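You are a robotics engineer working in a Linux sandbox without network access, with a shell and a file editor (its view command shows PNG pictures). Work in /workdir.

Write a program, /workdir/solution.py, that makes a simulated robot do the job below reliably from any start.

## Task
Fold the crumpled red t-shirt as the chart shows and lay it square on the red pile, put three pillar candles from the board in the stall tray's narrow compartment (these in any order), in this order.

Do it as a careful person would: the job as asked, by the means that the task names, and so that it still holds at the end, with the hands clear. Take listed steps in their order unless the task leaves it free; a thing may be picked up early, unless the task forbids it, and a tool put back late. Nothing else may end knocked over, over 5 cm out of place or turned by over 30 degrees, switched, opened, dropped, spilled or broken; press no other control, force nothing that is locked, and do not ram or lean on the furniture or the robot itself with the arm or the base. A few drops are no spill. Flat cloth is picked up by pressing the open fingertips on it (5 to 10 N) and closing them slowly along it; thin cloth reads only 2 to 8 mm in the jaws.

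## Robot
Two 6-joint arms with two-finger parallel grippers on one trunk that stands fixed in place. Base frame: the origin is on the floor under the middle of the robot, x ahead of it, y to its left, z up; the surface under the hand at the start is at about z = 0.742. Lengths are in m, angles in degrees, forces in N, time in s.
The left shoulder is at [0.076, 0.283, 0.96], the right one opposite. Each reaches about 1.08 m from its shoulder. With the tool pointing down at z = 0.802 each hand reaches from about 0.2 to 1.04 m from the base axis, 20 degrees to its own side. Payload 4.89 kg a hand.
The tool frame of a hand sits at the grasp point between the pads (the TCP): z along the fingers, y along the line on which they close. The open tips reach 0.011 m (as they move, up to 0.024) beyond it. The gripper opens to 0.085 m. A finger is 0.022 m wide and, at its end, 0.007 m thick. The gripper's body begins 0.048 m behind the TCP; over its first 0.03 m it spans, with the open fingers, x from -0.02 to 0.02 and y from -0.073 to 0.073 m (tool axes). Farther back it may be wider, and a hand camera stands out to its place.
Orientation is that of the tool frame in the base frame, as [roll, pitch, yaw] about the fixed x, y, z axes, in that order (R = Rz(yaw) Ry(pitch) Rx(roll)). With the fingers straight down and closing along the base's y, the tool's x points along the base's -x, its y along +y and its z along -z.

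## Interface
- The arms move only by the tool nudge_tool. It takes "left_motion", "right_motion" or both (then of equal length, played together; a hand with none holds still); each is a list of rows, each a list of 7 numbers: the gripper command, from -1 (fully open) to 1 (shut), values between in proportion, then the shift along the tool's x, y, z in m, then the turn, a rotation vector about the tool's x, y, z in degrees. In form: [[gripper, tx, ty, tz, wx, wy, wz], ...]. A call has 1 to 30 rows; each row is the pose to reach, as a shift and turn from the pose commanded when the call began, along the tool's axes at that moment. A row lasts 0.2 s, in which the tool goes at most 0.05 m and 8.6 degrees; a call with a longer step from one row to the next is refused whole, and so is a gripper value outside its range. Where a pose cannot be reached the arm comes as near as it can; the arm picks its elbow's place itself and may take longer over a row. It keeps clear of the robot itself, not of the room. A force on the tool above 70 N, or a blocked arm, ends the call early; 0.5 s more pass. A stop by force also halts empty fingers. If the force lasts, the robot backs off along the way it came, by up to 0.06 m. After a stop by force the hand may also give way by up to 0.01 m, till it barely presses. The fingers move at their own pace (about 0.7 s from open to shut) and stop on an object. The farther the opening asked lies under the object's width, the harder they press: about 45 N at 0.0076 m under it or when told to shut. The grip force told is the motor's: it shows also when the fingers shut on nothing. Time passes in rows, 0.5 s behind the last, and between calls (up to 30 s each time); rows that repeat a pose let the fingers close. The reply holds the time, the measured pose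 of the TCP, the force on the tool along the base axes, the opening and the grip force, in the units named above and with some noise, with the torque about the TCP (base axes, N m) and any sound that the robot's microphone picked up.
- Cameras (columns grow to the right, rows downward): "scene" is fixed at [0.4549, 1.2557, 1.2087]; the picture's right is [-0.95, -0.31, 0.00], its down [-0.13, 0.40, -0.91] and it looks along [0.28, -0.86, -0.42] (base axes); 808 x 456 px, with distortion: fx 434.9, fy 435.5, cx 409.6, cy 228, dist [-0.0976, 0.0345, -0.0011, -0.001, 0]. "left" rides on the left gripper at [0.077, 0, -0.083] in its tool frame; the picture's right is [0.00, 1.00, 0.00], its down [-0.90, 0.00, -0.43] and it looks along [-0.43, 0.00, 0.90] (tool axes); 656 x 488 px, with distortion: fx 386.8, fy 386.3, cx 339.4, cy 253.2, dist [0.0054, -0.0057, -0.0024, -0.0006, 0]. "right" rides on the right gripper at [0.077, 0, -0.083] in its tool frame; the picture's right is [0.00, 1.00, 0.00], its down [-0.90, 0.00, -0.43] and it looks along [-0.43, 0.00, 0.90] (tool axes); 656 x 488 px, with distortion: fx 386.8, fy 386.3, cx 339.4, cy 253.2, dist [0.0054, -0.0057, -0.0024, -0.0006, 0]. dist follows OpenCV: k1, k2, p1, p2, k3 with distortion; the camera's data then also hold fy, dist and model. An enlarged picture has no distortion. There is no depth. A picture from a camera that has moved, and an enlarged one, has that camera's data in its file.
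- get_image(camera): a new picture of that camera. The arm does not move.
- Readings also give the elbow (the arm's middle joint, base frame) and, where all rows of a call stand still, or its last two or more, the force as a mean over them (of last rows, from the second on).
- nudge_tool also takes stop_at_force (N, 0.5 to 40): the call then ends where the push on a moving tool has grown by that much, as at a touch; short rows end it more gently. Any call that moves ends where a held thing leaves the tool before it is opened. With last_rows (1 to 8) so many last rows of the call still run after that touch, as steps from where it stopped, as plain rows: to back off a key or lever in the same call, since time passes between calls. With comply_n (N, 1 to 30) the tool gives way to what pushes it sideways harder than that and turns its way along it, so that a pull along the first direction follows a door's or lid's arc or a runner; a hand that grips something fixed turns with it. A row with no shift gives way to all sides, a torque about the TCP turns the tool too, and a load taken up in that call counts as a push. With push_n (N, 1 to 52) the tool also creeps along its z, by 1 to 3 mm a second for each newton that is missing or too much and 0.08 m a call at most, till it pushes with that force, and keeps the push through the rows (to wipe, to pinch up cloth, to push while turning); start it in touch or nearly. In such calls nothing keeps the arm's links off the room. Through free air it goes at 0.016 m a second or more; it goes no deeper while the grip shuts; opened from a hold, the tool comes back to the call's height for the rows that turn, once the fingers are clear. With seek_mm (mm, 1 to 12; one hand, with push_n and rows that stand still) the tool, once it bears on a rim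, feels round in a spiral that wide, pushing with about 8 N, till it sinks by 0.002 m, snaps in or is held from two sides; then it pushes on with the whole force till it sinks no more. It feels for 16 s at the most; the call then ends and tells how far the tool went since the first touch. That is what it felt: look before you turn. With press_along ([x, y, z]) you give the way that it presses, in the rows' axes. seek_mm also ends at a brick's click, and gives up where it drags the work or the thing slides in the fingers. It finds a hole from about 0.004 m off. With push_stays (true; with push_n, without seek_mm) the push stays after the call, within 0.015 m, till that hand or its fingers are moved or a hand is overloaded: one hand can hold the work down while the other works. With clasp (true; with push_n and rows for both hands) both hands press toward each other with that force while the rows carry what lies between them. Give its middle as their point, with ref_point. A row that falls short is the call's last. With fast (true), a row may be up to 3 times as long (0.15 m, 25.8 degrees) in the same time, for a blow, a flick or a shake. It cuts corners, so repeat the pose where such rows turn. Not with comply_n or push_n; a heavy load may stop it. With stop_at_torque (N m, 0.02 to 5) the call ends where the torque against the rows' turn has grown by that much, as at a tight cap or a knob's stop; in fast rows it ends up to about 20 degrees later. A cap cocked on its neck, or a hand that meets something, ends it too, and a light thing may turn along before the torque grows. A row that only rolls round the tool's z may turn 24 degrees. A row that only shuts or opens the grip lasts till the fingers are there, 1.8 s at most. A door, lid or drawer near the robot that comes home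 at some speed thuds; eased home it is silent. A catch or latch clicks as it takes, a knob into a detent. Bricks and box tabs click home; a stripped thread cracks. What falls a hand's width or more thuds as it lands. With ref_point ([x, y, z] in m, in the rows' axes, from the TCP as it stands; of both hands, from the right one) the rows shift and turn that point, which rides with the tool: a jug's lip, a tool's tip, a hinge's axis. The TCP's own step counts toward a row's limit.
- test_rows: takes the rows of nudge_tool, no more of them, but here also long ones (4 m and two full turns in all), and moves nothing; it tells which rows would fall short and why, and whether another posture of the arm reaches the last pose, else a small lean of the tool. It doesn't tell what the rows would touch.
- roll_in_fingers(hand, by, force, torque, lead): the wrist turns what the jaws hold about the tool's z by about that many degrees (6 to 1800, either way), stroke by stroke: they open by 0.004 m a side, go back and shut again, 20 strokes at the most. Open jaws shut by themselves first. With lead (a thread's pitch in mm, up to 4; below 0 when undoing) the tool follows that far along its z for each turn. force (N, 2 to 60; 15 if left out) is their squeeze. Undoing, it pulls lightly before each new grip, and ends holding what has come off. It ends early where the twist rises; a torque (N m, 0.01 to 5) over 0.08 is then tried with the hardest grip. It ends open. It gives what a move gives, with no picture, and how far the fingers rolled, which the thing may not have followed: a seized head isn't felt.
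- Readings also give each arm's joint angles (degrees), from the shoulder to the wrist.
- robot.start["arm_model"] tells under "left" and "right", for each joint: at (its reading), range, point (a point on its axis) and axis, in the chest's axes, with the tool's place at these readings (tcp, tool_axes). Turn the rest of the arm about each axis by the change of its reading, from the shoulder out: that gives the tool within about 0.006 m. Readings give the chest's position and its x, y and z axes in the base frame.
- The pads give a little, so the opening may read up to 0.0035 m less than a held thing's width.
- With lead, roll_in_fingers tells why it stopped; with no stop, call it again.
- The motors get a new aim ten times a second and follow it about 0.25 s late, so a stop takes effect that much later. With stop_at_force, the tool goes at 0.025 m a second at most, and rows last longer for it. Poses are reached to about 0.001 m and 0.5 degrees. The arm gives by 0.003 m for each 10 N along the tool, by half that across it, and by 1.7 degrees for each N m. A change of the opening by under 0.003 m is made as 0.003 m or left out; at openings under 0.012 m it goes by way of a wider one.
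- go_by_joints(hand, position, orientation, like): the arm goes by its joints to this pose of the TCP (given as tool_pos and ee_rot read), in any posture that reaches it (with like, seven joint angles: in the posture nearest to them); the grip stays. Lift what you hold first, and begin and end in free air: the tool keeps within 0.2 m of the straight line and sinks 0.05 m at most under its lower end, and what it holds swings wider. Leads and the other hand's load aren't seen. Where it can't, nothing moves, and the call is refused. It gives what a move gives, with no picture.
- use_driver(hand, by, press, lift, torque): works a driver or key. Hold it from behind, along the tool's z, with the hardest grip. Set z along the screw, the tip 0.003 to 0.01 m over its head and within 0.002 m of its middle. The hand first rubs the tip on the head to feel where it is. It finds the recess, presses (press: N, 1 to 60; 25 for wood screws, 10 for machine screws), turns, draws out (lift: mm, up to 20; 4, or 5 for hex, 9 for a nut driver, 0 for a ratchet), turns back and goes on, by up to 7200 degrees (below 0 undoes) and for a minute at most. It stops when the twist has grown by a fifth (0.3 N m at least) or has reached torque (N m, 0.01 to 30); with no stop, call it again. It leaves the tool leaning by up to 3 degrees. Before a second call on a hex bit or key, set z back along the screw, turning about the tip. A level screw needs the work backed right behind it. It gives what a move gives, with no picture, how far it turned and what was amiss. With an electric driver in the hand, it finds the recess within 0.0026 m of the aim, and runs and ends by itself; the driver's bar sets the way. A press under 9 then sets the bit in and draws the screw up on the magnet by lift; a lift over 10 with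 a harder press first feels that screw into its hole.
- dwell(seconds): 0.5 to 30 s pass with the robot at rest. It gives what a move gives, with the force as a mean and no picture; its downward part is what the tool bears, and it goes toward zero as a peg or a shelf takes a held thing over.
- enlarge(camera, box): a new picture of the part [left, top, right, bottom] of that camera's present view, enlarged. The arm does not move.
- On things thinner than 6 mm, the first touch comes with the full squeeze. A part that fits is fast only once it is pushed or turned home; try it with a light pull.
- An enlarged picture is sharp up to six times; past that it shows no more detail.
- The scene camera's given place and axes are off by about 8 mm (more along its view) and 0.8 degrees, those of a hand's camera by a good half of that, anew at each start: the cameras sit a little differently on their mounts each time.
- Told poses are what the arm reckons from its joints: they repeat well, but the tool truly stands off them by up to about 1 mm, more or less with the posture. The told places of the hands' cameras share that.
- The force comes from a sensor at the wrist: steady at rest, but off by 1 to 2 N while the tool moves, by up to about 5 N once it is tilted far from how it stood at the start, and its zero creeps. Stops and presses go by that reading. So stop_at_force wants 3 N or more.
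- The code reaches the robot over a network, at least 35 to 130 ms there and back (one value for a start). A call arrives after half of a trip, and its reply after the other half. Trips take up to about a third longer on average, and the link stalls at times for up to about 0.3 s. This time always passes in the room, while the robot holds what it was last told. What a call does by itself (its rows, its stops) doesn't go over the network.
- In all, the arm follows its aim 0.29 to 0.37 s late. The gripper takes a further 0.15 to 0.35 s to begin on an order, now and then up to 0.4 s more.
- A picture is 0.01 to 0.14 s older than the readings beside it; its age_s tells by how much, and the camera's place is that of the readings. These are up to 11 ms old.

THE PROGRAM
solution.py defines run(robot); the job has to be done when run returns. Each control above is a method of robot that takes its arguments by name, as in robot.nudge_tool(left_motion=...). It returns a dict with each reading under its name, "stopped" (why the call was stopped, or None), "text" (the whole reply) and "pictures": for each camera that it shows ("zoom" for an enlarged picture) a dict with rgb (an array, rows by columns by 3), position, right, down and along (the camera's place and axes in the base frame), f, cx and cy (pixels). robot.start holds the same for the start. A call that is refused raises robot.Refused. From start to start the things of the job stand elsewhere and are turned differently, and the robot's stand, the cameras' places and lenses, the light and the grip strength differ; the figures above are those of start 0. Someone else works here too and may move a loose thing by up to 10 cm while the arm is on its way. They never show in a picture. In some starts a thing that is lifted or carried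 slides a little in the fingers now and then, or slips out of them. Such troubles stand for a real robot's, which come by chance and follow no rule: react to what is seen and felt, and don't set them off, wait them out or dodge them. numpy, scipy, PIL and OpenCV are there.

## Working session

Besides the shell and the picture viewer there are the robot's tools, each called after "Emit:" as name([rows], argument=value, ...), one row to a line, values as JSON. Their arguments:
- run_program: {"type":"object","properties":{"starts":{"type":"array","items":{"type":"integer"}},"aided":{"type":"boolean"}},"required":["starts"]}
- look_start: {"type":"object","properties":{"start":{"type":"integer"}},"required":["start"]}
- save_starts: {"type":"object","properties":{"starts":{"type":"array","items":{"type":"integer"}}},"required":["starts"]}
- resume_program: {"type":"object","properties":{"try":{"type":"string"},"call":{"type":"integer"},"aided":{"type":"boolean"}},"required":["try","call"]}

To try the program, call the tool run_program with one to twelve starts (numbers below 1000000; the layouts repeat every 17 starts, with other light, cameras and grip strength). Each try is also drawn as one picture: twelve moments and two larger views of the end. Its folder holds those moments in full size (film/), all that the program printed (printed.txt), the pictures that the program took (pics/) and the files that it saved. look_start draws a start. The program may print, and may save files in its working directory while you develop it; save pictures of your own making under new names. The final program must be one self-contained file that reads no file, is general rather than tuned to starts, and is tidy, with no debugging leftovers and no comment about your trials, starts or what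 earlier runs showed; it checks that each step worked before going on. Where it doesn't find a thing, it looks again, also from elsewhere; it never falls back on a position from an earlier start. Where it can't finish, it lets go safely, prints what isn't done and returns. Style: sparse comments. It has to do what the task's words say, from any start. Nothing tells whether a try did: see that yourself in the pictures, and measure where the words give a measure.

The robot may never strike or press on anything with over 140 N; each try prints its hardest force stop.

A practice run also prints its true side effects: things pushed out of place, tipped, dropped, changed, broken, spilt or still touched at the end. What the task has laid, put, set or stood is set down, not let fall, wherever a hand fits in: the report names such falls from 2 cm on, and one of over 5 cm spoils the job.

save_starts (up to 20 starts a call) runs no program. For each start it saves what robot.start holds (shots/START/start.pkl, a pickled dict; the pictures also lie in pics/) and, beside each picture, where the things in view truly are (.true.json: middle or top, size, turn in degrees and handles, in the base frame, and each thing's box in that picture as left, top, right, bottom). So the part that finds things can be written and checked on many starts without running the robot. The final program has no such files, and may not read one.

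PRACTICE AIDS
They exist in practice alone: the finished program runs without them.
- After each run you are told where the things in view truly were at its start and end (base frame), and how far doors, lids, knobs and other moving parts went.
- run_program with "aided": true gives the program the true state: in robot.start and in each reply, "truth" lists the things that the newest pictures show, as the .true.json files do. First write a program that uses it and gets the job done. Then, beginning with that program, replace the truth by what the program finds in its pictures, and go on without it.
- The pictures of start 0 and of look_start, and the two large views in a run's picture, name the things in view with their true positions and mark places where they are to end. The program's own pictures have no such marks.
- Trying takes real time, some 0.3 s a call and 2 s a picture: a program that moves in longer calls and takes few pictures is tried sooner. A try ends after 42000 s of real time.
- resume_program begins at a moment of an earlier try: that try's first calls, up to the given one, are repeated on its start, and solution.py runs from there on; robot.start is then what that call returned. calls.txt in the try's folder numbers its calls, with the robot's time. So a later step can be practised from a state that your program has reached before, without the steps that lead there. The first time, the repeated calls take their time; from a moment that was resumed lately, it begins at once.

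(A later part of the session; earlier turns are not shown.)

View /tmp/a.png

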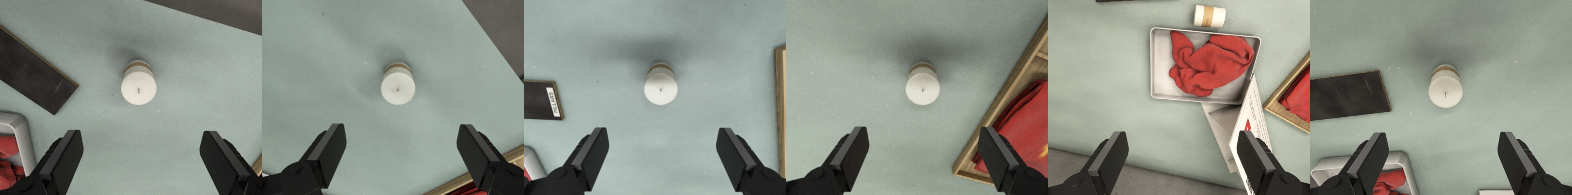

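```bash
cd /workdir && wc -l src/*.py && cat dev/debug.py
```

```text
  174 src/10_geometry.py
  119 src/20_views.py
   74 src/30_arms.py
  206 src/40_scene.py
  179 src/45_shirt.py
  224 src/50_layout.py
  119 src/60_routes.py
  120 src/70_worker.py
  260 src/80_folding.py
  136 src/85_stacking.py
  145 src/90_candles.py
 1756 total


import sys, os, pickle, time
np.set_printoptions(precision=3, suppress=True, linewidth=200)
class Spy:
    """logs calls and saves pictures"""
    def __init__(s, robot):
        sys.stdout = open('log.txt', 'w', buffering=1)
        s.r, s.Refused, s.start, s.n, s.t0, s.truth = robot, robot.Refused, robot.start, 0, time.time(), {}
        if 'left_tool_pos' not in s.start: s.start = robot.dwell(seconds=.5)
        s.last = s.start; s.calls = 0
        s.k = int(os.getcwd().split('start')[-1])
        global SPY; SPY = s
    def where(s):
        f = sys._getframe(2); out = []
        while f and f.f_code.co_name != 'run':
            if f.f_code.co_name[0] != '<': out.append(f.f_code.co_name)
            f = f.f_back
        return [o for o in out[::-1] if o not in ('move', 'picture', 'look', 'attempt', 'traced')]
    def save(s, tag, **d):
        s.n += 1; pickle.dump(dict(d, tag=tag), open(f'p{s.n:03d}.pkl', 'wb')); return s.n
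    def __getattr__(s, name):
        def call(**kw):
            s.calls += 1; r = getattr(s.r, name)(**kw); w = s.where()
            if name in ('get_image', 'enlarge'):
                p = next(iter(r['pictures'].values()))
                n = s.save('/'.join(w[-2:]), **p, truth=r.get('truth'), cam=kw['camera'], reading={k: v for k, v in s.last.items() if k[:4] in ('left', 'righ')})
                t = [t for t in r.get('truth') or [] if t['name'] == 'red t-shirt']
                for x in r.get('truth') or []: s.truth[x['name']] = x
                print('pic', n, kw['camera'], '/'.join(w), t and {k: t[0].get(k) for k in ('own_corners', 'neck', 'top_z')})
            elif name == 'test_rows':
                if 'short' in r['text']: print('TEST', '/'.join(w), r['text'][:400])
            else:
                s.last = r
                print(f"  [{'/'.join(w[-3:])}] t={r['time']} real={time.time()-s.t0:.0f}", *[f"{h[0]}: p={r[h+'_tool_pos']} F={r.get(h+'_mean force', r[h+'_ft_force'])} w={r[h+'_gripper_width']}" for h in HANDS if h + '_motion' in kw],
                      *[l[:150] for l in r['text'].split('\n') if not l.startswith(('time', 'left_', 'right_', 'chest', 'left joints', 'right joints'))])
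            return r
        return call
def film(tag, box=None):
    r = SPY.r.enlarge(camera='scene', box=list(box)) if box else SPY.r.get_image(camera='scene')
    print('film', SPY.save(tag, **next(iter(r['pictures'].values())), truth=r.get('truth'), cam='scene'), tag)
def shot(tag, xyz, r=.22):
    global SCENE
    if 'SCENE' not in globals(): SCENE = View(SPY.r.get_image(camera='scene')['pictures']['scene'])
    u, v = SCENE.project(np.array(xyz)); d = min(220, 435 * r / length(xyz - SCENE.eye)); u, v = np.clip(u, d, 807 - d), np.clip(v, d, 455 - d)
    film(tag, [int(u - d), int(v - d), int(u + d), int(v + d)])
_route = best_route
def best_route(*a, **k):
    legs = _route(*a, **k)
    print('  route', *[f"{h[0]}: yaw {bearing(legs[0][-1][h].R[:,1])-90:.0f} leans {[int(np.degrees(np.arccos(min(1,-l[-1][h].R[2,2])))+.5) for l in legs]}" for h in legs[0][0]])
    return legs
_Cloth = Cloth.__init__
def _cloth(s, views, bench, *a, **k):
    _Cloth(s, views, bench, *a, **k)
    g = Grid(Place(s.middle, 0), .33, .33, .0012); pts = at_height(g.xy, bench.z + .005 + PILE_TOP * any(a)); im = np.zeros(g.shape + (3,), np.uint8)
    for v in views[::-1]:
        m = v.shows(pts); im[m] = cv2.remap(v.rgb, v.project(pts).astype(np.float32), None, 1)[m]
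    c = s.collar(); print('  collar', round(s.misfit, 1), c)
    for P, col, r in [(s.outline[::4], (0, 0, 255), 1)] + ([(c.grips, (0, 255, 0), 3)] if c and c.grips is not None else []):
        for q in g.index(P).T: cv2.circle(im, (int(q[1]), int(q[0])), r, col, -1)
    SPY.save('ortho', rgb=im[::-1, ::-1].copy())
Cloth.__init__ = _cloth
_flat=Cloth.flat
def flat(s,near,tucked=(),untidy=()):
    p=_flat(s,near,tucked,untidy); q=p or near; m=abs(s.misses(q,silhouette(tucked,untidy))); a,l=q.local(s.outline)
    print('flat',p and (p.xy,round(p.heading)),tucked,untidy,'q80 %.3f max %.3f'%(np.quantile(m,.8),m.max()),'off',np.array(near.local(q.xy)),'%.1f'%(q.heading-near.heading),'ext',np.array([a.max(),a.min(),l.max(),l.min()]),[int(s.neat(q,k,k in tucked)) for k in (1,-1)])
    pp=s.print_place(q)
    if pp: print('  print',np.array(q.local(pp.xy)),'%.1f'%(pp.heading-q.heading),len(s.printed))
    return p
Cloth.flat=flat
_collar=Cloth.collar
def collar(s,e=None):
    c=_collar(s,e)
    if e: print('  expected collar',round(s.misfit,1),c and np.array(e.local(c.place.xy)),c and round(c.place.heading-e.heading))
    return c
Cloth.collar=collar
_packet=Cloth.packet
def packet(c,heading):
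    pile=c.bench.stall.pile.place; r=lambda x:np.round(1000*np.array(x)).astype(int)
    shot('packet',at_height(c.middle,c.bench.z+.05),.18)
    box,fault=_packet(c,heading); e=fit_box(c.outline,heading); pr=c.print_place(box.place.shifted(box.ahead))
    print('packet box',r([2*e.ahead,2*e.left]),'ext',r([2*box.ahead,2*box.left]),'at',r(pile.local(box.place.xy)),'%.1f'%(box.place.heading-heading),'out',r(outside(e,c.outline).max()),'print',r(box.place.local(pr.xy)),round(pr.heading-box.place.heading),'fault',r(fault))
    t=SPY.truth.get('red t-shirt')
    if t: print('packet true',[(round(1000*a),round(1000*b)) for k in ('corners','own_corners') for a,b in zip(*pile.local(np.array(t[k])))],'high %d'%(1000*(t['top_z']-(c.bench.z+PILE_TOP))))
    return box,fault
Cloth.packet=packet
def _plain(x):
    if isinstance(x, tuple) and hasattr(x, '_fields'): return ('@', type(x).__name__, [_plain(v) for v in x])
    if isinstance(x, dict): return {k: _plain(v) for k, v in x.items()}
    return x
def _rich(x):
    if isinstance(x, tuple) and len(x) == 3 and isinstance(x[0], str) and x[0] == '@': return globals()[x[1]](*map(_rich, x[2]))
    if isinstance(x, dict): return {k: _rich(v) for k, v in x.items()}
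    return x
def keep(job, name="state", **more):
    pickle.dump(_plain(dict(bench=job.bench.__dict__, mounts=job.mounts, tints=job.tints, **more)), open(name + '.pkl', 'wb'))
def restore(job, path):
    d = _rich(pickle.load(open(path, 'rb'))); job.bench = Bench.__new__(Bench); job.bench.__dict__ = d['bench']; job.mounts, job.tints = d['mounts'], d['tints']; return d
import traceback
_run = run
_let_go = Stacker.let_go
def let_go(s):
    e = sys.exc_info()
    if e[1]: print('NOTE', e[1], [x.name for x in traceback.extract_tb(e[2])][1:], 't=%s' % SPY.last['time'])
    LIMIT[0] -= 1
    if LIMIT[0] < 0: raise RuntimeError('too many setbacks')
    _let_go(s)
Stacker.let_go = let_go
LIMIT = [99]
def _trace(cls, name):
    old = getattr(cls, name)
    def traced(s, *a, **k):
        print('STEP', name, 'call', SPY.calls, 't=%s' % SPY.last['time'], *[x.side for x in a if isinstance(x, Layout)], *[x for x in a if isinstance(x, (str, int, float))], *[x for x in a if isinstance(x, Place)])
        keep(s, 'state%d' % SPY.calls, home=s.home, args={i: x for i, x in enumerate(a) if not isinstance(x, Cloth)})
        COUNT[name] = COUNT.get(name, 99) - 1
        if COUNT[name] < 0: raise RuntimeError('enough ' + name)
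        return old(s, *a, **k)
    setattr(cls, name, traced)
COUNT = {}
for _n in 'unfurl draw lay_out tuck stack carry square_up slide_tray open_packet stock_candles'.split(): _trace(Job, _n)
def run(robot):
    try: main(Spy(robot))
    except Exception: print('CRASH', traceback.format_exc())
def top_view(s, tag):
    pile = s.bench.stall.pile.place
    v = s.overlook(pile.xy, .5, [(0, 0)])[0]; g = Grid(pile, .16, .15, .001)
    im = cv2.remap(v.rgb, v.project(at_height(g.xy, s.bench.z + PILE_TOP + .013)).astype(np.float32), None, cv2.INTER_CUBIC)
    q = g.index(pile.point(np.array([-.122, .122]), np.array([-.105, .105]))).astype(int); cv2.rectangle(im, (q[1, 0], q[0, 0]), (q[1, 1], q[0, 1]), (0, 255, 0), 1)
    SPY.save('top ' + tag, rgb=im[::-1, ::-1].copy()); t = SPY.truth.get('red t-shirt')
    if t: print('packet', tag, [(round(1000*a),round(1000*b)) for k in ('corners','own_corners') for a,b in zip(*pile.local(np.array(t[k])))], 'high %d' % (1000 * (t['top_z'] - s.bench.z - PILE_TOP)))
_square_up = Job.square_up
def square_up(s):
    ok = _square_up(s); top_view(s, 'patted'); return ok
Job.square_up = square_up
_creases = Cloth.creases
def creases(c, s):
    w = _creases(c, s); print('  creases %.3f' % w); return w
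Cloth.creases = creases
```

```bash
cd /workdir && cat src/90_candles.py
```

```text
# ---------------------------------------------------------------- candles

SLOTS = np.array([-0.074, 0, 0.074])
CANDLE_GRIP = 0.047  # over its foot


class Job(Stacker):
    def stocked(self, xy):
        return outside(Box(self.bench.stall.tray.shifted(COMPARTMENT), 0.015, 0.1), xy) < 0

    def grip_yaws(self, xy):
        """Penalties and yaws with which the fingers keep off the other candles."""
        yaws = np.arange(0, 180, 22.5)
        fingers = Place(xy, yaws[:, None]).point(0, np.array([-0.055, -0.035, 0.035, 0.055]))
        gaps = nearest(fingers, self.bench.candles) - CANDLE_RADIUS
        return [(penalty, yaw) for penalty, yaw in zip(excess(0.05 - gaps, 0.01), yaws) if penalty < 8]

    def candle_route(self, xy, goal):
        def stations(hand, pick, put):
            swept = pick + outward(hand, goal) - outward(hand, xy)
            put = swept + wrap(put - swept, 180)
            return [Station({hand: at_height(spot, self.bench.z + CANDLE_GRIP - TIP + z)}, yaw, pinch=True)
                    for spot, z, yaw in ((xy, 0.138, pick), (xy, BOARD_TOP, pick), (xy, over, pick), (goal, over, put),
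                                         (goal, 0.045, put), (goal, 0, put), (goal, 0.1, put))]

        lane = Place(xy, bearing(goal - xy)).point(*patch(0, length(goal - xy), 0.03, 0.01))
        over = self.bench.highest(lane) + 0.045
        legs = self.route(*((a + b, stations(hand, pick, put))
                            for hand in HANDS if distance_from(hand, [xy, goal]).max() < 1.03
                            for a, pick in self.grip_yaws(xy) for b, put in self.grip_yaws(goal)),
                          twists=[0], stiffness=RIGID)
        # The candle is held at the TCP, not at the fingertips.
        return [[{hand: Pose(tip + TIP * (R[:, 2] + UP), R) for hand, (tip, R) in poses.items()} for poses in leg]
                for leg in legs]

    def move_candle(self, xy, goal):
        bench, others = self.bench, [other for other in self.bench.candles if other is not xy]
        bench.update(candles=others)
        try:
            legs = self.candle_route(xy, goal)
        except Setback:
            goal = plan_relay(bench, xy)
            legs = self.candle_route(xy, goal)
        finally:
            bench.update(candles=others + [xy])
        above, down, lift, over, lower, put, up = legs
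        hand, = above[-1]
        self.travel(self.alone(above[-1]), FULL_OPEN)
        shift = min((seen - xy for seen in self.see_candles(xy, self.look(hand), 0.06)), key=length, default=None)
        if shift is None or length(shift) > 0.015:
            raise Setback('the candle is not where it was')
        down, lift = ([moved(poses, at_height(shift, 0)) for poses in leg] for leg in (above + down, lift))
        self.grasp(down, 2 * CANDLE_RADIUS - 0.005, 2 * CANDLE_RADIUS)
        bench.update(candles=others + [goal])
        self.follow(lift, over)
        self.set_down(hand, lower, put)
        self.release(0.062, up)

    def set_down(self, hand, lower, put):
        """A high touch means a rim, unless it is as high to both sides: then the candle has slid."""
        for across in (0, -0.008, 0.008, 0):
            shift = at_height(across * toward(self.bench.stall.tray.heading), 0)
            self.follow([moved(lower[-1], shift)], speed=0.12)
            if not self.arms.move([hand], Step([moved(put[-1], shift - 0.015 * UP)], speed=0.015), stop_at_force=4):
                raise Setback('the candle did not touch down')
            if self.arms.pose(hand).tip[2] < put[-1][hand].tip[2] + TRAY_RIM / 2:
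                return

    def stand_up(self, fallen):
        """Take a fallen candle with the fingers leaning to its foot, and lean them back by a quarter turn."""
        def way(hand, flip, lean, turn):
            yaw = fallen.heading + flip
            return [self.alone({hand: Pose(at_height(xy, bench.z + 0.07) + TIP * R[:, 2], R)}) for xy, R in (
                (fallen.point(0.006), tool(yaw, lean)), (spot, tool(yaw + turn, lean - 90 * np.sign(lean))))]

        def raised(by):
            return [moved(self.arms.poses([hand]), by * UP)]

        bench, spot = self.bench, plan_relay(self.bench, fallen.xy)
        hand, (pick, put) = max(((h, way(h, *grip, turn)) for turn in (0, 45, -45, 90, -90, 135, -135) for h in HANDS
                                 for grip in ((0, -50), (0, -40), (180, 35))),
                                key=lambda option: min(*slack(bench, option[1]), 0.025))
        self.travel(pick, 0.075)
        self.arms.move([hand], Step(raised(-0.065), speed=0.02), stop_at_force=4)
        self.grasp(raised(0.007), 2 * CANDLE_RADIUS - 0.005, 2 * CANDLE_RADIUS)
        self.follow([{hand: pick[hand]}])
        self.travel(put)
        self.arms.move([hand], Step(raised(-0.05), speed=0.015), stop_at_force=4)
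        self.release(0.075, raised(0.1))
        bench.update(candles=bench.candles + [spot])
        return spot

    def check_candles(self, spot):
        """Look for candles near a spot, and stand up one that has fallen."""
        view, = self.overlook(spot, 0.5, [(0, 0)])
        seen, fallen = self.see_candles(spot, view), find_fallen_candle(view, spot, self.bench.z)
        if fallen and self.bench.inside(fallen.xy) > -0.02:
            fallen = find_fallen_candle(*self.overlook(fallen.xy, 0.4, [(0, 0)]), fallen.xy, self.bench.z, 0.06)
            if fallen:
                return self.see_candles(self.stand_up(fallen))
        return seen

    def loose_candle(self):
        """Look where candles were last, then all about the board and from there to the tray."""
        bench = self.bench
        compartment = bench.stall.tray.point(COMPARTMENT)
        known = sorted((xy for xy in bench.candles if not self.stocked(xy)), key=lambda xy: length(xy - compartment))
        lane = Place(bench.board, bearing(compartment - bench.board))
        spots = [lane.point(ahead, left) for left in (0, -0.2, 0.2)
                 for ahead in np.arange(-0.05, length(compartment - bench.board), 0.22)]
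        for spot in known + [xy for xy in spots if bench.inside(xy) > -0.03]:
            loose = [xy for xy in self.check_candles(spot) if not self.stocked(xy)]
            if loose:
                return min(loose, key=lambda xy: length(xy - compartment))
        raise Setback('no more candles were found')

    def stock_candles(self):
        bench = self.bench
        for _ in range(3 * len(SLOTS)):
            self.see_stall()
            self.check_candles(bench.stall.tray.point(COMPARTMENT))
            if sum(map(self.stocked, bench.candles)) >= len(SLOTS):
                return
            xy = self.loose_candle()
            free = [slot for slot in bench.stall.tray.point(COMPARTMENT, SLOTS)
                    if nearest(slot, [other for other in bench.candles if other is not xy]) > 0.055]
            if not free:
                raise Setback('the compartment has no free place')
            self.move_candle(xy, max(free, key=lambda slot: length(slot - bench.board)))
        raise Setback('the candles did not stay in the compartment')


def run(robot):
    job = Job(robot)
    steps = [('finding the things', job.survey, 2), ('folding the shirt onto the pile', job.place_shirt, 12),
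             ('putting the tray back', job.return_tray, 3), ('putting the candles in the tray', job.stock_candles, 8)]
    for i, (_, step, tries) in enumerate(steps):
        try:
            job.attempt(step, tries)
        except (Setback, robot.Refused) as trouble:
            print(f"Not done: {', '.join(name for name, *_ in steps[i:])} ({trouble}).")
            return
    print('The shirt lies folded on the pile and three candles stand in the narrow compartment.')
```

```bash
cd /workdir && cat src/10_geometry.py src/20_views.py src/30_arms.py src/40_scene.py
```

```text
"""Fold the red t-shirt, lay it on the pile, then stand three candles in the stall tray.

The chart's folds are made with the shirt face up: sides, sleeves and hem are tucked
under, so the packet has collar and print on top without being turned over.
"""
import contextlib
import itertools
from collections import namedtuple

import cv2
import numpy as np
from scipy import ndimage, optimize
from scipy.spatial.transform import Rotation

LEFT, RIGHT = HANDS = ('left', 'right')
OTHER = {LEFT: RIGHT, RIGHT: LEFT}
SIDE = {LEFT: 1.0, RIGHT: -1.0}
ARM_BASE = {hand: np.array([0.06, 0.42 * SIDE[hand], 0.96]) for hand in HANDS}
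UP = np.array([0.0, 0.0, 1.0])
TIP = 0.024  # shut fingertips beyond the TCP
FULL_OPEN = 0.085

Pose = namedtuple('Pose', 'tip R')


class Setback(Exception):
    """A step did not work."""


# ---------------------------------------------------------------- geometry

def length(v):
    return np.linalg.norm(v, axis=-1)


def unit(v):
    v = np.asarray(v, float)
    return v / (length(v)[..., None] + 1e-12)


def dot(a, b):
    return (a * b).sum(-1)


def nearest(xy, spots):
    return length(np.asarray(xy)[..., None, :2] - np.reshape(spots, (-1, 2))).min(-1, initial=9.0)


def toward(degrees):
    return np.stack([np.cos(np.radians(degrees)), np.sin(np.radians(degrees))], -1)


def bearing(v):
    return np.degrees(np.arctan2(v[..., 1], v[..., 0]))


def wrap(degrees, period=360):
    return (degrees + period / 2) % period - period / 2


def at_height(xy, z):
    xy = np.asarray(xy, float)[..., :2]
    return np.concatenate([xy, np.zeros_like(xy[..., :1]) + np.asarray(z)[..., None]], -1)


def turned(rotvec):
    rotvec = np.asarray(rotvec, float)
    matrices = Rotation.from_rotvec(rotvec.reshape(-1, 3), degrees=True).as_matrix()
    return matrices.reshape(rotvec.shape + (3,))


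def turn_between(R0, R1):
    return Rotation.from_matrix(R0.T @ R1).as_rotvec(degrees=True)


def tool(yaw, ahead=0.0, aside=0.0):
    """Fingers down, closing across `yaw`, their tips leaning ahead along it and to its left."""
    yaw, ahead, aside = np.broadcast_arrays(yaw, ahead, aside)
    lean = turned(np.stack([aside, -ahead, 0 * yaw], -1))
    return turned(yaw[..., None] * UP) @ lean @ np.diag([-1.0, 1.0, -1.0])


class Place(namedtuple('Place', 'xy heading')):
    """A frame on the table; its own coordinates are (ahead, left)."""

    def point(self, ahead, left=0.0):
        return (self.xy + np.asarray(ahead)[..., None] * toward(self.heading)
                + np.asarray(left)[..., None] * toward(self.heading + 90))

    def local(self, xy):
        offset = np.asarray(xy)[..., :2] - self.xy
        return dot(offset, toward(self.heading)), dot(offset, toward(self.heading + 90))

    def shifted(self, ahead, left=0.0, turn=0.0):
        return Place(self.point(ahead, left), self.heading + turn)


def between(left, right):
    """The place that has these two spots at its sides, and how far they are from it."""
    return Place((left + right) / 2, wrap(bearing(left - right) - 90)), length(left - right) / 2


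# ---------------------------------------------------------------- arm model

BALL_RADII = np.array([0.02, 0.045, 0.025, 0.025, 0.028, 0.046, 0.045, 0.049, 0.056, 0.066,
                       0.066, 0.054, 0.054, 0.054, 0.054, 0.109, 0.092, 0.064, 0.06, 0.085])
PARK = {hand: Pose(np.array([0.37, 0.48 * SIDE[hand], 1.15]), tool(0)) for hand in HANDS}


def outward(hand, xy):
    return bearing(np.asarray(xy)[..., :2] - ARM_BASE[hand][:2])


def distance_from(hand, xy):
    return length(np.asarray(xy)[..., :2] - ARM_BASE[hand][:2])


def nearer_hand(xy):
    return min(HANDS, key=lambda hand: abs(distance_from(hand, xy) - 0.6))


def posture(hand, pose):
    """Azimuth, reach and height of the wrist, then its pitch, bend and roll."""
    x, y, z = np.moveaxis(pose.R, -1, 0)
    wrist = pose.tip - 0.266 * z - ARM_BASE[hand]
    offset = np.arcsin(0.134 / np.maximum(length(wrist[..., :2]), 0.134))
    azimuth = bearing(wrist) + SIDE[hand] * np.degrees(offset)
    out, across = at_height(toward(azimuth), 0), at_height(toward(azimuth + 90), 0)
    link = unit(np.cross(z, across))
    wrist = wrist - 0.1 * link
    angles = np.degrees([np.arctan2(link[..., 2], dot(link, out)),
                         np.arcsin(np.clip(dot(z, across), -1, 1)),
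                         np.arctan2(dot(link, y), -dot(link, x))])
    return np.stack([azimuth, dot(wrist, out), wrist[..., 2], *angles], -1)


def pose_of(hand, q):
    out, across = at_height(toward(q[0]), 0), at_height(toward(q[0] + 90), 0)
    (cp, sp), (cb, sb), (cr, sr) = toward(q[3:])
    link = cp * out + sp * UP
    z = cb * np.cross(across, link) + sb * across
    x = -cr * link - sr * np.cross(z, link)
    wrist = ARM_BASE[hand] + q[1] * out + q[2] * UP - 0.134 * SIDE[hand] * across
    return Pose(wrist + 0.1 * link + 0.266 * z, np.stack([x, np.cross(z, x), z], 1))


def arm_shape(hand, pose):
    """Balls that cover hand and forearm, and how far the arm is from its own limits."""
    azimuth, reach, height, pitch, bend, roll = np.moveaxis(posture(hand, pose), -1, 0)
    x, y, z = np.moveaxis(pose.R, -1, 0)
    base, tip = ARM_BASE[hand], pose.tip + 0 * z
    inward = at_height(toward(azimuth - 90 * SIDE[hand]), 0)
    span = np.hypot(reach, height)
    bent = np.clip(span, 0.05, 0.8169)
    rise = np.arctan2(height, reach) + np.arccos((0.027 + bent ** 2) / (0.85 * bent) - 1e-4)
    elbow = base + 0.425 * at_height(np.cos(rise)[..., None] * toward(azimuth), np.sin(rise))
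    wrist = base + at_height(reach[..., None] * toward(azimuth), height)
    body = tip - 0.079 * z
    balls = np.stack([tip - 0.022 * z, body, body + 0.04 * y, body - 0.04 * y,
                      tip - 0.114 * z + 0.082 * x, tip - 0.144 * z, tip - 0.204 * z, tip - 0.28 * z,
                      wrist + 0.134 * inward, wrist + 0.07 * inward, wrist - 0.02 * inward,
                      *[wrist + f * (elbow - wrist) for f in (0.2, 0.4, 0.6, 0.8)],
                      *[elbow + 0.138 * inward + f * (base - elbow) for f in (0, 0.17, 0.36, 0.58, 1)]], -2)
    off_stand = length(np.maximum(balls[..., :11, ::2] - (0.2, 0.8), 0)).min(-1) - 0.06
    margin = np.minimum.reduce([0.809 - span, span - 0.21, reach - 0.08, off_stand,
                                length(tip - 0.266 * z - base) - 0.3,
                                (165 - abs(roll)) / 500, (65 - abs(bend)) / 500,
                                (85 - abs(pitch - 40)) / 500])
    return balls, margin


def arms_gap(balls, others):
    apart = length(balls[..., :, None, :] - others[..., None, :, :])
    return (apart - BALL_RADII[:, None] - BALL_RADII).min((-1, -2))


# ---------------------------------------------------------------- pictures

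class Grid:
    """Square cells about a place; rows run ahead and columns to the left."""

    def __init__(self, place, ahead, left, cell):
        self.place, self.cell = place.shifted(-ahead, -left), cell
        self.shape = round(2 * ahead / cell) + 1, round(2 * left / cell) + 1
        self.xy = self.place.point(*np.indices(self.shape) * cell)

    def index(self, xy):
        return np.stack(self.place.local(xy)) / self.cell

    def sample(self, image, xy):
        index = self.index(xy)
        values = ndimage.map_coordinates(image, index.reshape(2, -1), float, 1, 'nearest')
        return values.reshape(index.shape[1:])

    def depth(self, mask):
        """Distance to the mask's outline, positive inside."""
        inside, outside = (ndimage.distance_transform_edt(m) for m in (mask, ~mask))
        return self.cell * np.where(mask, inside - 0.5, 0.5 - outside)

    def outline(self, mask):
        """Anticlockwise, seen from above."""
        contours = cv2.findContours(mask.astype(np.uint8), cv2.RETR_EXTERNAL, cv2.CHAIN_APPROX_NONE)[0]
        columns, rows = max(contours, key=len)[:, 0].T
        return self.xy[rows, columns]


Colours = namedtuple('Colours', 'shown light warm table wood red')


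class View:
    """A hand camera's picture; `mount` corrects its place and `tint` makes the table grey."""

    def __init__(self, picture, mount=np.zeros(6), tint=np.ones(3)):
        self.rgb, self.tint = picture['rgb'], tint
        self.K = np.array([[picture['f'], 0, picture['cx']],
                           [0, picture.get('fy', picture['f']), picture['cy']], [0, 0, 1]])
        self.dist = np.array(picture.get('dist', np.zeros(5)), float)
        axes = np.stack([picture['right'], picture['down'], picture['along']], 1)
        self.eye = picture['position'] + axes @ mount[:3]
        self.axes = axes @ turned(mount[3:])

    def project(self, points):
        x, y, z = np.moveaxis((points - self.eye) @ self.axes, -1, 0)
        x, y = x / np.maximum(z, 1e-3), y / np.maximum(z, 1e-3)
        r2 = x * x + y * y
        k1, k2, p1, p2, k3 = self.dist
        gain = 1 + r2 * (k1 + r2 * (k2 + r2 * k3))
        bent = np.stack([x * gain + 2 * p1 * x * y + p2 * (r2 + 2 * x * x),
                         y * gain + 2 * p2 * x * y + p1 * (r2 + 2 * y * y)], -1)
        return np.where(r2[..., None] < 2, bent * self.K.diagonal()[:2] + self.K[:2, 2], -1e3)

    def bearings(self, pixels):
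        flat = cv2.undistortPoints(np.array(pixels, float).reshape(-1, 1, 2), self.K, self.dist)
        return unit(at_height(flat[:, 0], 1))

    def shows(self, points):
        """Inside the picture and clear of the open fingers."""
        u, v = np.moveaxis(self.project(points), -1, 0)
        rows, columns = self.rgb.shape[:2]
        fingers = (v > 0.61 * rows) & (abs(u - self.K[0, 2]) > 0.17 * columns)
        return (u > 1) & (u < columns - 2) & (v > 1) & (v < 0.9 * rows) & ~fingers

    def colours(self, points):
        pixels = self.project(points).astype(np.float32)
        smooth = cv2.GaussianBlur(self.rgb.astype(np.float32), (0, 0), 0.6)
        r, g, b = np.moveaxis((cv2.remap(smooth, pixels, None, cv2.INTER_LINEAR) + 4) / self.tint, -1, 0)
        warm, blue, shown = np.log(r / g), np.log(b / g), self.shows(points)
        return Colours(shown, g, warm,
                       shown & (abs(warm) < 0.035) & (abs(blue) < 0.04) & (g > 65) & (g < 240),
                       shown & (warm > 0.08) & (blue < -0.1) & (warm < -2.2 * blue) & (g > 30),
                       shown & (warm > 0.4) & (warm > -2.2 * blue) & (r > 30))


def table_tint(pictures):
    """The commonest tint among the bright pixels."""
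    pixels = np.concatenate([cv2.blur(p['rgb'], (5, 5))[::4, ::4].reshape(-1, 3) for p in pictures]) + 4.0
    bright = pixels[pixels[:, 1] > max(125, np.median(pixels[:, 1]))]
    tints = bright / bright[:, 1:2]
    tint = np.median(tints, 0)
    return np.median(tints[length(tints - tint) < 0.03], 0)


def fit_mounts(shots):
    """Correct both cameras' mounts so that rays to matched features meet."""
    sift, seen = cv2.SIFT_create(contrastThreshold=0.015), []
    for hand, picture in shots:
        view = View(picture)
        keys, codes = sift.detectAndCompute(cv2.cvtColor(view.rgb, cv2.COLOR_RGB2GRAY), None)
        if len(keys) > 20:
            rays = view.bearings(np.array([key.pt for key in keys]) - 0.25)
            keep = view.shows(view.eye + rays @ view.axes.T)
            seen.append((HANDS.index(hand), view, rays[keep], codes[keep]))
    pairs = []
    for a, b in itertools.combinations(seen, 2):
        matches = [(m[0].queryIdx, m[0].trainIdx) for m in cv2.BFMatcher().knnMatch(a[3], b[3], k=2)
                   if len(m) == 2 and m[0].distance < 0.75 * m[1].distance]
        if len(matches) >= 6:
            pairs.append([(s[0], s[1], s[2][list(picks)]) for s, picks in zip((a, b), zip(*matches))])
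    spread = np.array([0.004] * 3 + [0.4] * 3)

    def misses(x, scale):
        mounts, errors = x.reshape(2, 6) * spread, [x]
        for pair in pairs:
            a, b = (rays @ (view.axes @ turned(mounts[i, 3:])).T for i, view, rays in pair)
            base = unit(np.subtract(*(view.eye + view.axes @ mounts[i, :3] for i, view, _ in pair)))
            miss = np.cross(a, b) @ base / np.hypot(length(np.cross(a, base)), length(np.cross(b, base)))
            errors.append(np.tanh(miss / scale))
        return np.concatenate(errors)

    x = np.zeros(12)
    for scale in (0.015, 0.005, 0.0015):
        x = optimize.least_squares(misses, x, args=(scale,), max_nfev=20).x
    return dict(zip(HANDS, x.reshape(2, 6) * spread))


# ---------------------------------------------------------------- moving

Step = namedtuple('Step', 'path opening speed rows', defaults=((), None, 0.2, 1))


def blend(a, b, share):
    return Pose(a.tip + share * (b.tip - a.tip), a.R @ turned(share * turn_between(a.R, b.R)))


def moved(poses, shift):
    return {hand: Pose(pose.tip + shift, pose.R) for hand, pose in poses.items()}


class Arms:
    def __init__(self, robot):
        self.robot, self.reading = robot, robot.start
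        self.opening = {hand: self.width(hand) for hand in HANDS}

    def pose(self, hand):
        R = Rotation.from_euler('xyz', self.reading[hand + '_ee_rot'], degrees=True).as_matrix()
        return Pose(self.reading[hand + '_tool_pos'] + TIP * R[:, 2], R)

    def poses(self, hands=HANDS):
        return {hand: self.pose(hand) for hand in hands}

    def width(self, hand):
        return self.reading[hand + '_gripper_width']

    def grips(self, hand):
        return self.width(hand) > self.opening[hand] + (0.003 if self.opening[hand] else 0.0008)

    def motion(self, rows):
        motion = {}
        for hand, now in self.poses(rows[0][0]).items():
            motion[hand + '_motion'] = [
                [float(np.clip(1 - 2 * opening[hand] / FULL_OPEN, -1, 1))]
                + (now.R.T @ (poses[hand].tip - TIP * poses[hand].R[:, 2] - now.tip) + TIP * UP).tolist()
                + turn_between(now.R, poses[hand].R).tolist() for poses, opening in rows]
        return motion

    def move(self, hands, *steps, **options):
        """Play the steps; tell whether a touch that was asked for ended them."""
        rows, poses, opening = [], self.poses(hands), self.opening
        for step in steps:
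            if step.opening is not None:
                opening = {**opening, **dict.fromkeys(hands, step.opening)}
            path = [poses] + [{**poses, **stop} for stop in step.path or [{}]]
            times = np.cumsum([0] + [
                1e-6 + max(max(length(b[h].tip - a[h].tip) / step.speed,
                               length(turn_between(a[h].R, b[h].R)) / (190 * step.speed)) for h in hands)
                for a, b in zip(path, path[1:])])
            count = max(step.rows, int(np.ceil(times[-1] / 0.2)))
            for at in np.interp(np.linspace(0, times[-1], count + 1)[1:], times, range(len(path))):
                i = min(int(at), len(path) - 2)
                rows.append(({h: blend(path[i][h], path[i + 1][h], at - i) for h in hands}, opening))
            poses = path[-1]
        for i in range(0, len(rows), 30):
            self.reading = self.robot.nudge_tool(**self.motion(rows[i:i + 30]), **options)
            self.opening = rows[i:i + 30][-1][1]
            stopped = self.reading['stopped']
            if stopped and 'stop_at_force' in options:
                return True
            if stopped:
                raise Setback(stopped)
        if 'push_n' not in options and self.short_of(poses):
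            self.reading = self.robot.dwell(seconds=0.6)
            if self.short_of(poses):
                raise Setback('a pose was not reached')
        return False

    def short_of(self, poses):
        return any(length(self.pose(hand).tip - pose.tip) > 0.012 for hand, pose in poses.items())


# ---------------------------------------------------------------- things on the table

TRAY_HALF = (0.182, 0.122)
TRAY_RIM = 0.022
RIM_WIDTH = 0.006
COMPARTMENT = -0.144  # ahead of the tray's middle
NEAR_RIM = -0.179
PILE_TOP = 0.047
CANDLE_RADIUS = 0.0235
CANDLE_HEIGHT = 0.075
BOARD_TOP = 0.006
SHELF_DEPTH = 0.32  # of the shelves on the wall behind the table
SHELF_HEIGHT = 0.69
LOW_SHELF_DEPTH = 0.25
ROOM = Grid(Place(np.array([0.85, 0.1]), 0), 0.75, 1.1, 0.005)

Box = namedtuple('Box', 'place ahead left')
Stall = namedtuple('Stall', 'tray pile')


def tidy(mask, cells=1):
    return ndimage.binary_opening(ndimage.binary_closing(mask, iterations=cells), iterations=cells)


def blob(mask, weight):
    """The connected part of the mask that holds the most weight."""
    labels, count = ndimage.label(mask)
    sums = ndimage.sum(weight, labels, np.arange(1, count + 1))
    return labels == 1 + np.argmax(sums) if count and max(sums) > 0 else np.zeros_like(mask)


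def hull(mask):
    corners = cv2.convexHull(np.int32(np.argwhere(mask)[:, ::-1]))
    return cv2.fillConvexPoly(np.zeros(mask.shape, np.uint8), corners, 1) > 0


def outside(box, xy):
    ahead, left = box.place.local(xy)
    return np.maximum(abs(ahead) - box.ahead, abs(left) - box.left)


def fit_box(outline, heading=None):
    """The box along most of an outline; it heads along its longer side unless told."""
    middle, size, angle = cv2.minAreaRect(np.float32(outline))
    if heading is None:
        heading = angle + 90 * (size[1] > size[0])
    quarters = round((heading - angle) / 90)
    start = [*middle, angle + 90 * quarters, *np.roll(size, quarters) / 2]
    x = optimize.least_squares(lambda x: outside(Box(Place(x[:2], x[2]), *x[3:]), outline), start,
                               loss='soft_l1', f_scale=0.001, x_scale=[1, 1, 400, 1, 1]).x
    return Box(Place(x[:2], x[2]), *x[3:])


def agreed(views, grid, z, test, share=0.49):
    """The cells that pass the test in more than this share of the views that show them."""
    colours = [view.colours(at_height(grid.xy, z)) for view in views]
    return sum(test(c).astype(int) for c in colours) > share * sum(c.shown.astype(int) for c in colours)


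def find_stall(views, grid, table_z, allowed):
    def filled(z, test):
        return ndimage.binary_fill_holes(tidy(agreed(views, grid, table_z + z, test), 2))

    wood = agreed(views, grid, table_z + TRAY_RIM, lambda c: c.wood)
    solid = filled(0.002, lambda c: c.wood | c.red) & filled(TRAY_RIM, lambda c: c.wood | c.red)
    tray = blob(tidy(solid & allowed, 3), wood)
    red = tray & filled(0.03, lambda c: c.red) & filled(0.04, lambda c: c.red)
    pile = blob(red, red)
    if pile.sum() * grid.cell ** 2 < 0.03 or (tray & ~pile).sum() * grid.cell ** 2 < 0.005:
        return None
    place = fit_box(grid.outline(hull(tray))).place
    heading = wrap(place.heading + 180 * (place.local(grid.xy[pile].mean(0))[0] < 0))
    covered = filled(0.002, lambda c: c.red) | filled(TRAY_RIM, lambda c: c.red)
    whole = blob(solid & allowed & (grid.depth(hull(tray)) > -0.02), tray)
    rim = grid.outline(whole)
    rim = rim[(grid.sample(grid.depth(covered), rim) < -0.004)
              & (grid.sample(grid.depth(hull(tidy(whole & ~covered))), rim) < 0.002 + grid.cell)]
    if len(rim) * grid.cell < 0.2:
        return None
    box = fit_box(rim, heading)
    if abs(box.left - TRAY_HALF[1]) > 0.012 or box.ahead > TRAY_HALF[0] + 0.012:
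        return None
    # The pile may hide the far rim.
    place = box.place.shifted(np.subtract(*TRAY_HALF) + box.left - box.ahead)
    return Stall(place, fit_box(grid.outline(pile), place.heading))


def find_candles(view, grid, top_z):
    """Middles of the bright discs of a candle's width at this height."""
    colours = view.colours(at_height(grid.xy, top_z))
    white = np.float32(np.log(colours.light) - 3 * abs(colours.warm - 0.08))
    middle, contrasts = ndimage.median_filter(white, 7), []
    for spoke in toward(np.arange(0, 360, 15)) / grid.cell:
        inner, outer = (ndimage.shift(white, -spoke * radius, order=1, mode='nearest')
                        for radius in (CANDLE_RADIUS - 0.0055, CANDLE_RADIUS + 0.003))
        contrasts.append(np.clip(inner - outer, -0.12, 0.12 * (inner > middle - 0.35)) / 0.12)
    table = np.median(colours.light[colours.table]) if colours.table.any() else 150
    score = np.mean(contrasts, 0) * (middle > np.log(0.8 * table))
    score[(grid.depth(colours.shown) < CANDLE_RADIUS) | ndimage.median_filter(colours.wood, 9)] = 0
    labels, count = ndimage.label(score > 0.78)
    return [np.average(grid.xy[labels == i], 0, score[labels == i] - 0.78)
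            for i in range(1, count + 1) if score[labels == i].max() > 0.9]


def find_fallen_candle(view, xy, table_z, around=0.18):
    """The place of its label, which lies nearer the foot, heading to the wick."""
    def share(mask, back, front):
        return grid.sample(mask, places.point(*patch(back, front, 0.02, 0.005))).mean(-1)

    grid = Grid(Place(xy, 0), around, around, 0.002)
    colours = view.colours(at_height(grid.xy, table_z + 1.6 * CANDLE_RADIUS))
    wax = tidy(colours.shown & ~colours.wood & (abs(colours.warm - 0.1) < 0.06) & (colours.light > 80), 2)
    spots = grid.xy[(grid.depth(tidy(colours.wood)) > 0.005) & (grid.depth(wax) > -0.015)]
    headings = np.arange(0, 360, 5)
    places = Place(spots[:, None, None], headings[:, None])
    score = (share(wax, -0.03, -0.013) * share(colours.wood, -0.009, 0.009) * share(wax, 0.013, 0.041)
             - 0.3 * share(wax, -0.041, -0.035))
    if score.max(initial=0) < 0.55:
        return None
    spot, heading = np.unravel_index(score.argmax(), score.shape)
    return Place(spots[spot], headings[heading])


def distinct(spots):
    return [xy for i, xy in enumerate(spots) if nearest(xy, spots[:i]) > 1.5 * CANDLE_RADIUS]


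def bare_table(views, z):
    bare = np.any([tidy(view.colours(at_height(ROOM.xy, z)).table, 2) for view in views], 0)
    if not bare.any():
        raise Setback('the table was not found')
    return blob(bare, bare)


class Bench:
    """What is known of the table: its top, what stands on it and how high."""

    def __init__(self, views, z):
        self.z = z
        bare = bare_table(views, z)
        self.top = top = fit_box(ROOM.outline(hull(bare)))
        back = -np.sign(top.place.local(np.zeros(2))[1]) * top.left
        self.shelves = Box(top.place.shifted(0, back), top.ahead, SHELF_DEPTH)
        self.stall = find_stall(views, ROOM, z, self.inside(ROOM.xy) > 0.005)
        if self.stall is None:
            raise Setback('the stall tray was not found')
        things = (agreed(views, ROOM, z, lambda c: c.shown) & hull(bare) & ~bare
                  & (outside(Box(self.stall.tray, *TRAY_HALF), ROOM.xy) > 0.015))
        things = ndimage.binary_fill_holes(tidy(things, 2))
        things &= ROOM.depth(tidy(things, 4)) > -0.015
        red = tidy(agreed(views, ROOM, z + 0.02, lambda c: c.red), 2)
        shirt = blob(red & things, red)
        if not shirt.any():
            raise Setback('the shirt was not found')
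        self.shirt = self.heap = ROOM.xy[shirt].mean(0)
        fine, off_red = Grid(Place(np.array([0.65, 0.0]), 0), 0.5, 0.8, 0.0025), -ROOM.depth(red)
        tops = [xy for view in views for xy in find_candles(view, fine, z + BOARD_TOP + CANDLE_HEIGHT)]
        tops = [xy for xy in tops if self.inside(xy) > -0.04 and ROOM.sample(off_red, xy) > 0.04]
        if not tops:
            raise Setback('the candles were not found')
        self.candles = distinct(max(([xy for xy in tops if length(xy - one) < 0.2] for one in tops), key=len))
        self.board = np.mean(self.candles, 0)
        # Unknown things are taken to be about as tall as they are wide.
        unknown = np.clip(2.5 * ROOM.depth(things), 0, 0.3) * (length(ROOM.xy - self.shirt) > 0.21)
        self.relief = things * np.where(nearest(ROOM.xy, self.candles) < 0.06, BOARD_TOP, np.maximum(unknown, 0.038))
        self.update()

    def update(self, **changes):
        vars(self).update(changes)
        relief = np.where(nearest(ROOM.xy, self.candles) < CANDLE_RADIUS, BOARD_TOP + CANDLE_HEIGHT, self.relief)
        self.room, self.tall_room = -ROOM.depth(relief > 0), -ROOM.depth(relief > 0.04)
        heights = np.maximum.reduce([relief, TRAY_RIM * (self.off_tray(ROOM.xy) < 0),
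                                     (PILE_TOP + 0.02) * (outside(self.stall.pile, ROOM.xy) < 0)])
        self.heights = self.z + ndimage.maximum_filter(heights, 5)

    def inside(self, xy):
        return -outside(self.top, xy)

    def off_tray(self, xy):
        return outside(Box(self.stall.tray, *TRAY_HALF), xy)

    def off_things(self, xy):
        return ROOM.sample(self.room, xy)

    def off_tall(self, xy):
        return ROOM.sample(self.tall_room, xy)

    def clear(self, xy):
        return np.minimum(self.off_things(xy), self.off_tray(xy))

    def highest(self, xy):
        return ROOM.sample(self.heights, xy).max() - self.z

    def off_shelves(self, xy):
        return abs(self.shelves.place.local(xy)[1]) - self.shelves.left

    def headroom(self, balls):
        """Each ball's distance from what is under it, and from the shelves, which hang lower beside the table."""
        underside = np.vstack([-UP, at_height(0.75 * toward(np.arange(0, 360, 72)), -0.66)])
        points = balls[..., None, :] + BALL_RADII[:, None, None] * underside
        along, out = map(abs, self.shelves.place.local(balls))
        shelves = np.minimum(np.maximum(out - SHELF_DEPTH, self.z + SHELF_HEIGHT - balls[..., 2]),
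                             np.maximum(out - LOW_SHELF_DEPTH, self.shelves.ahead - along))
        return np.minimum((points[..., 2] - ROOM.sample(self.heights, points)).min(-1), shelves - BALL_RADII)
```

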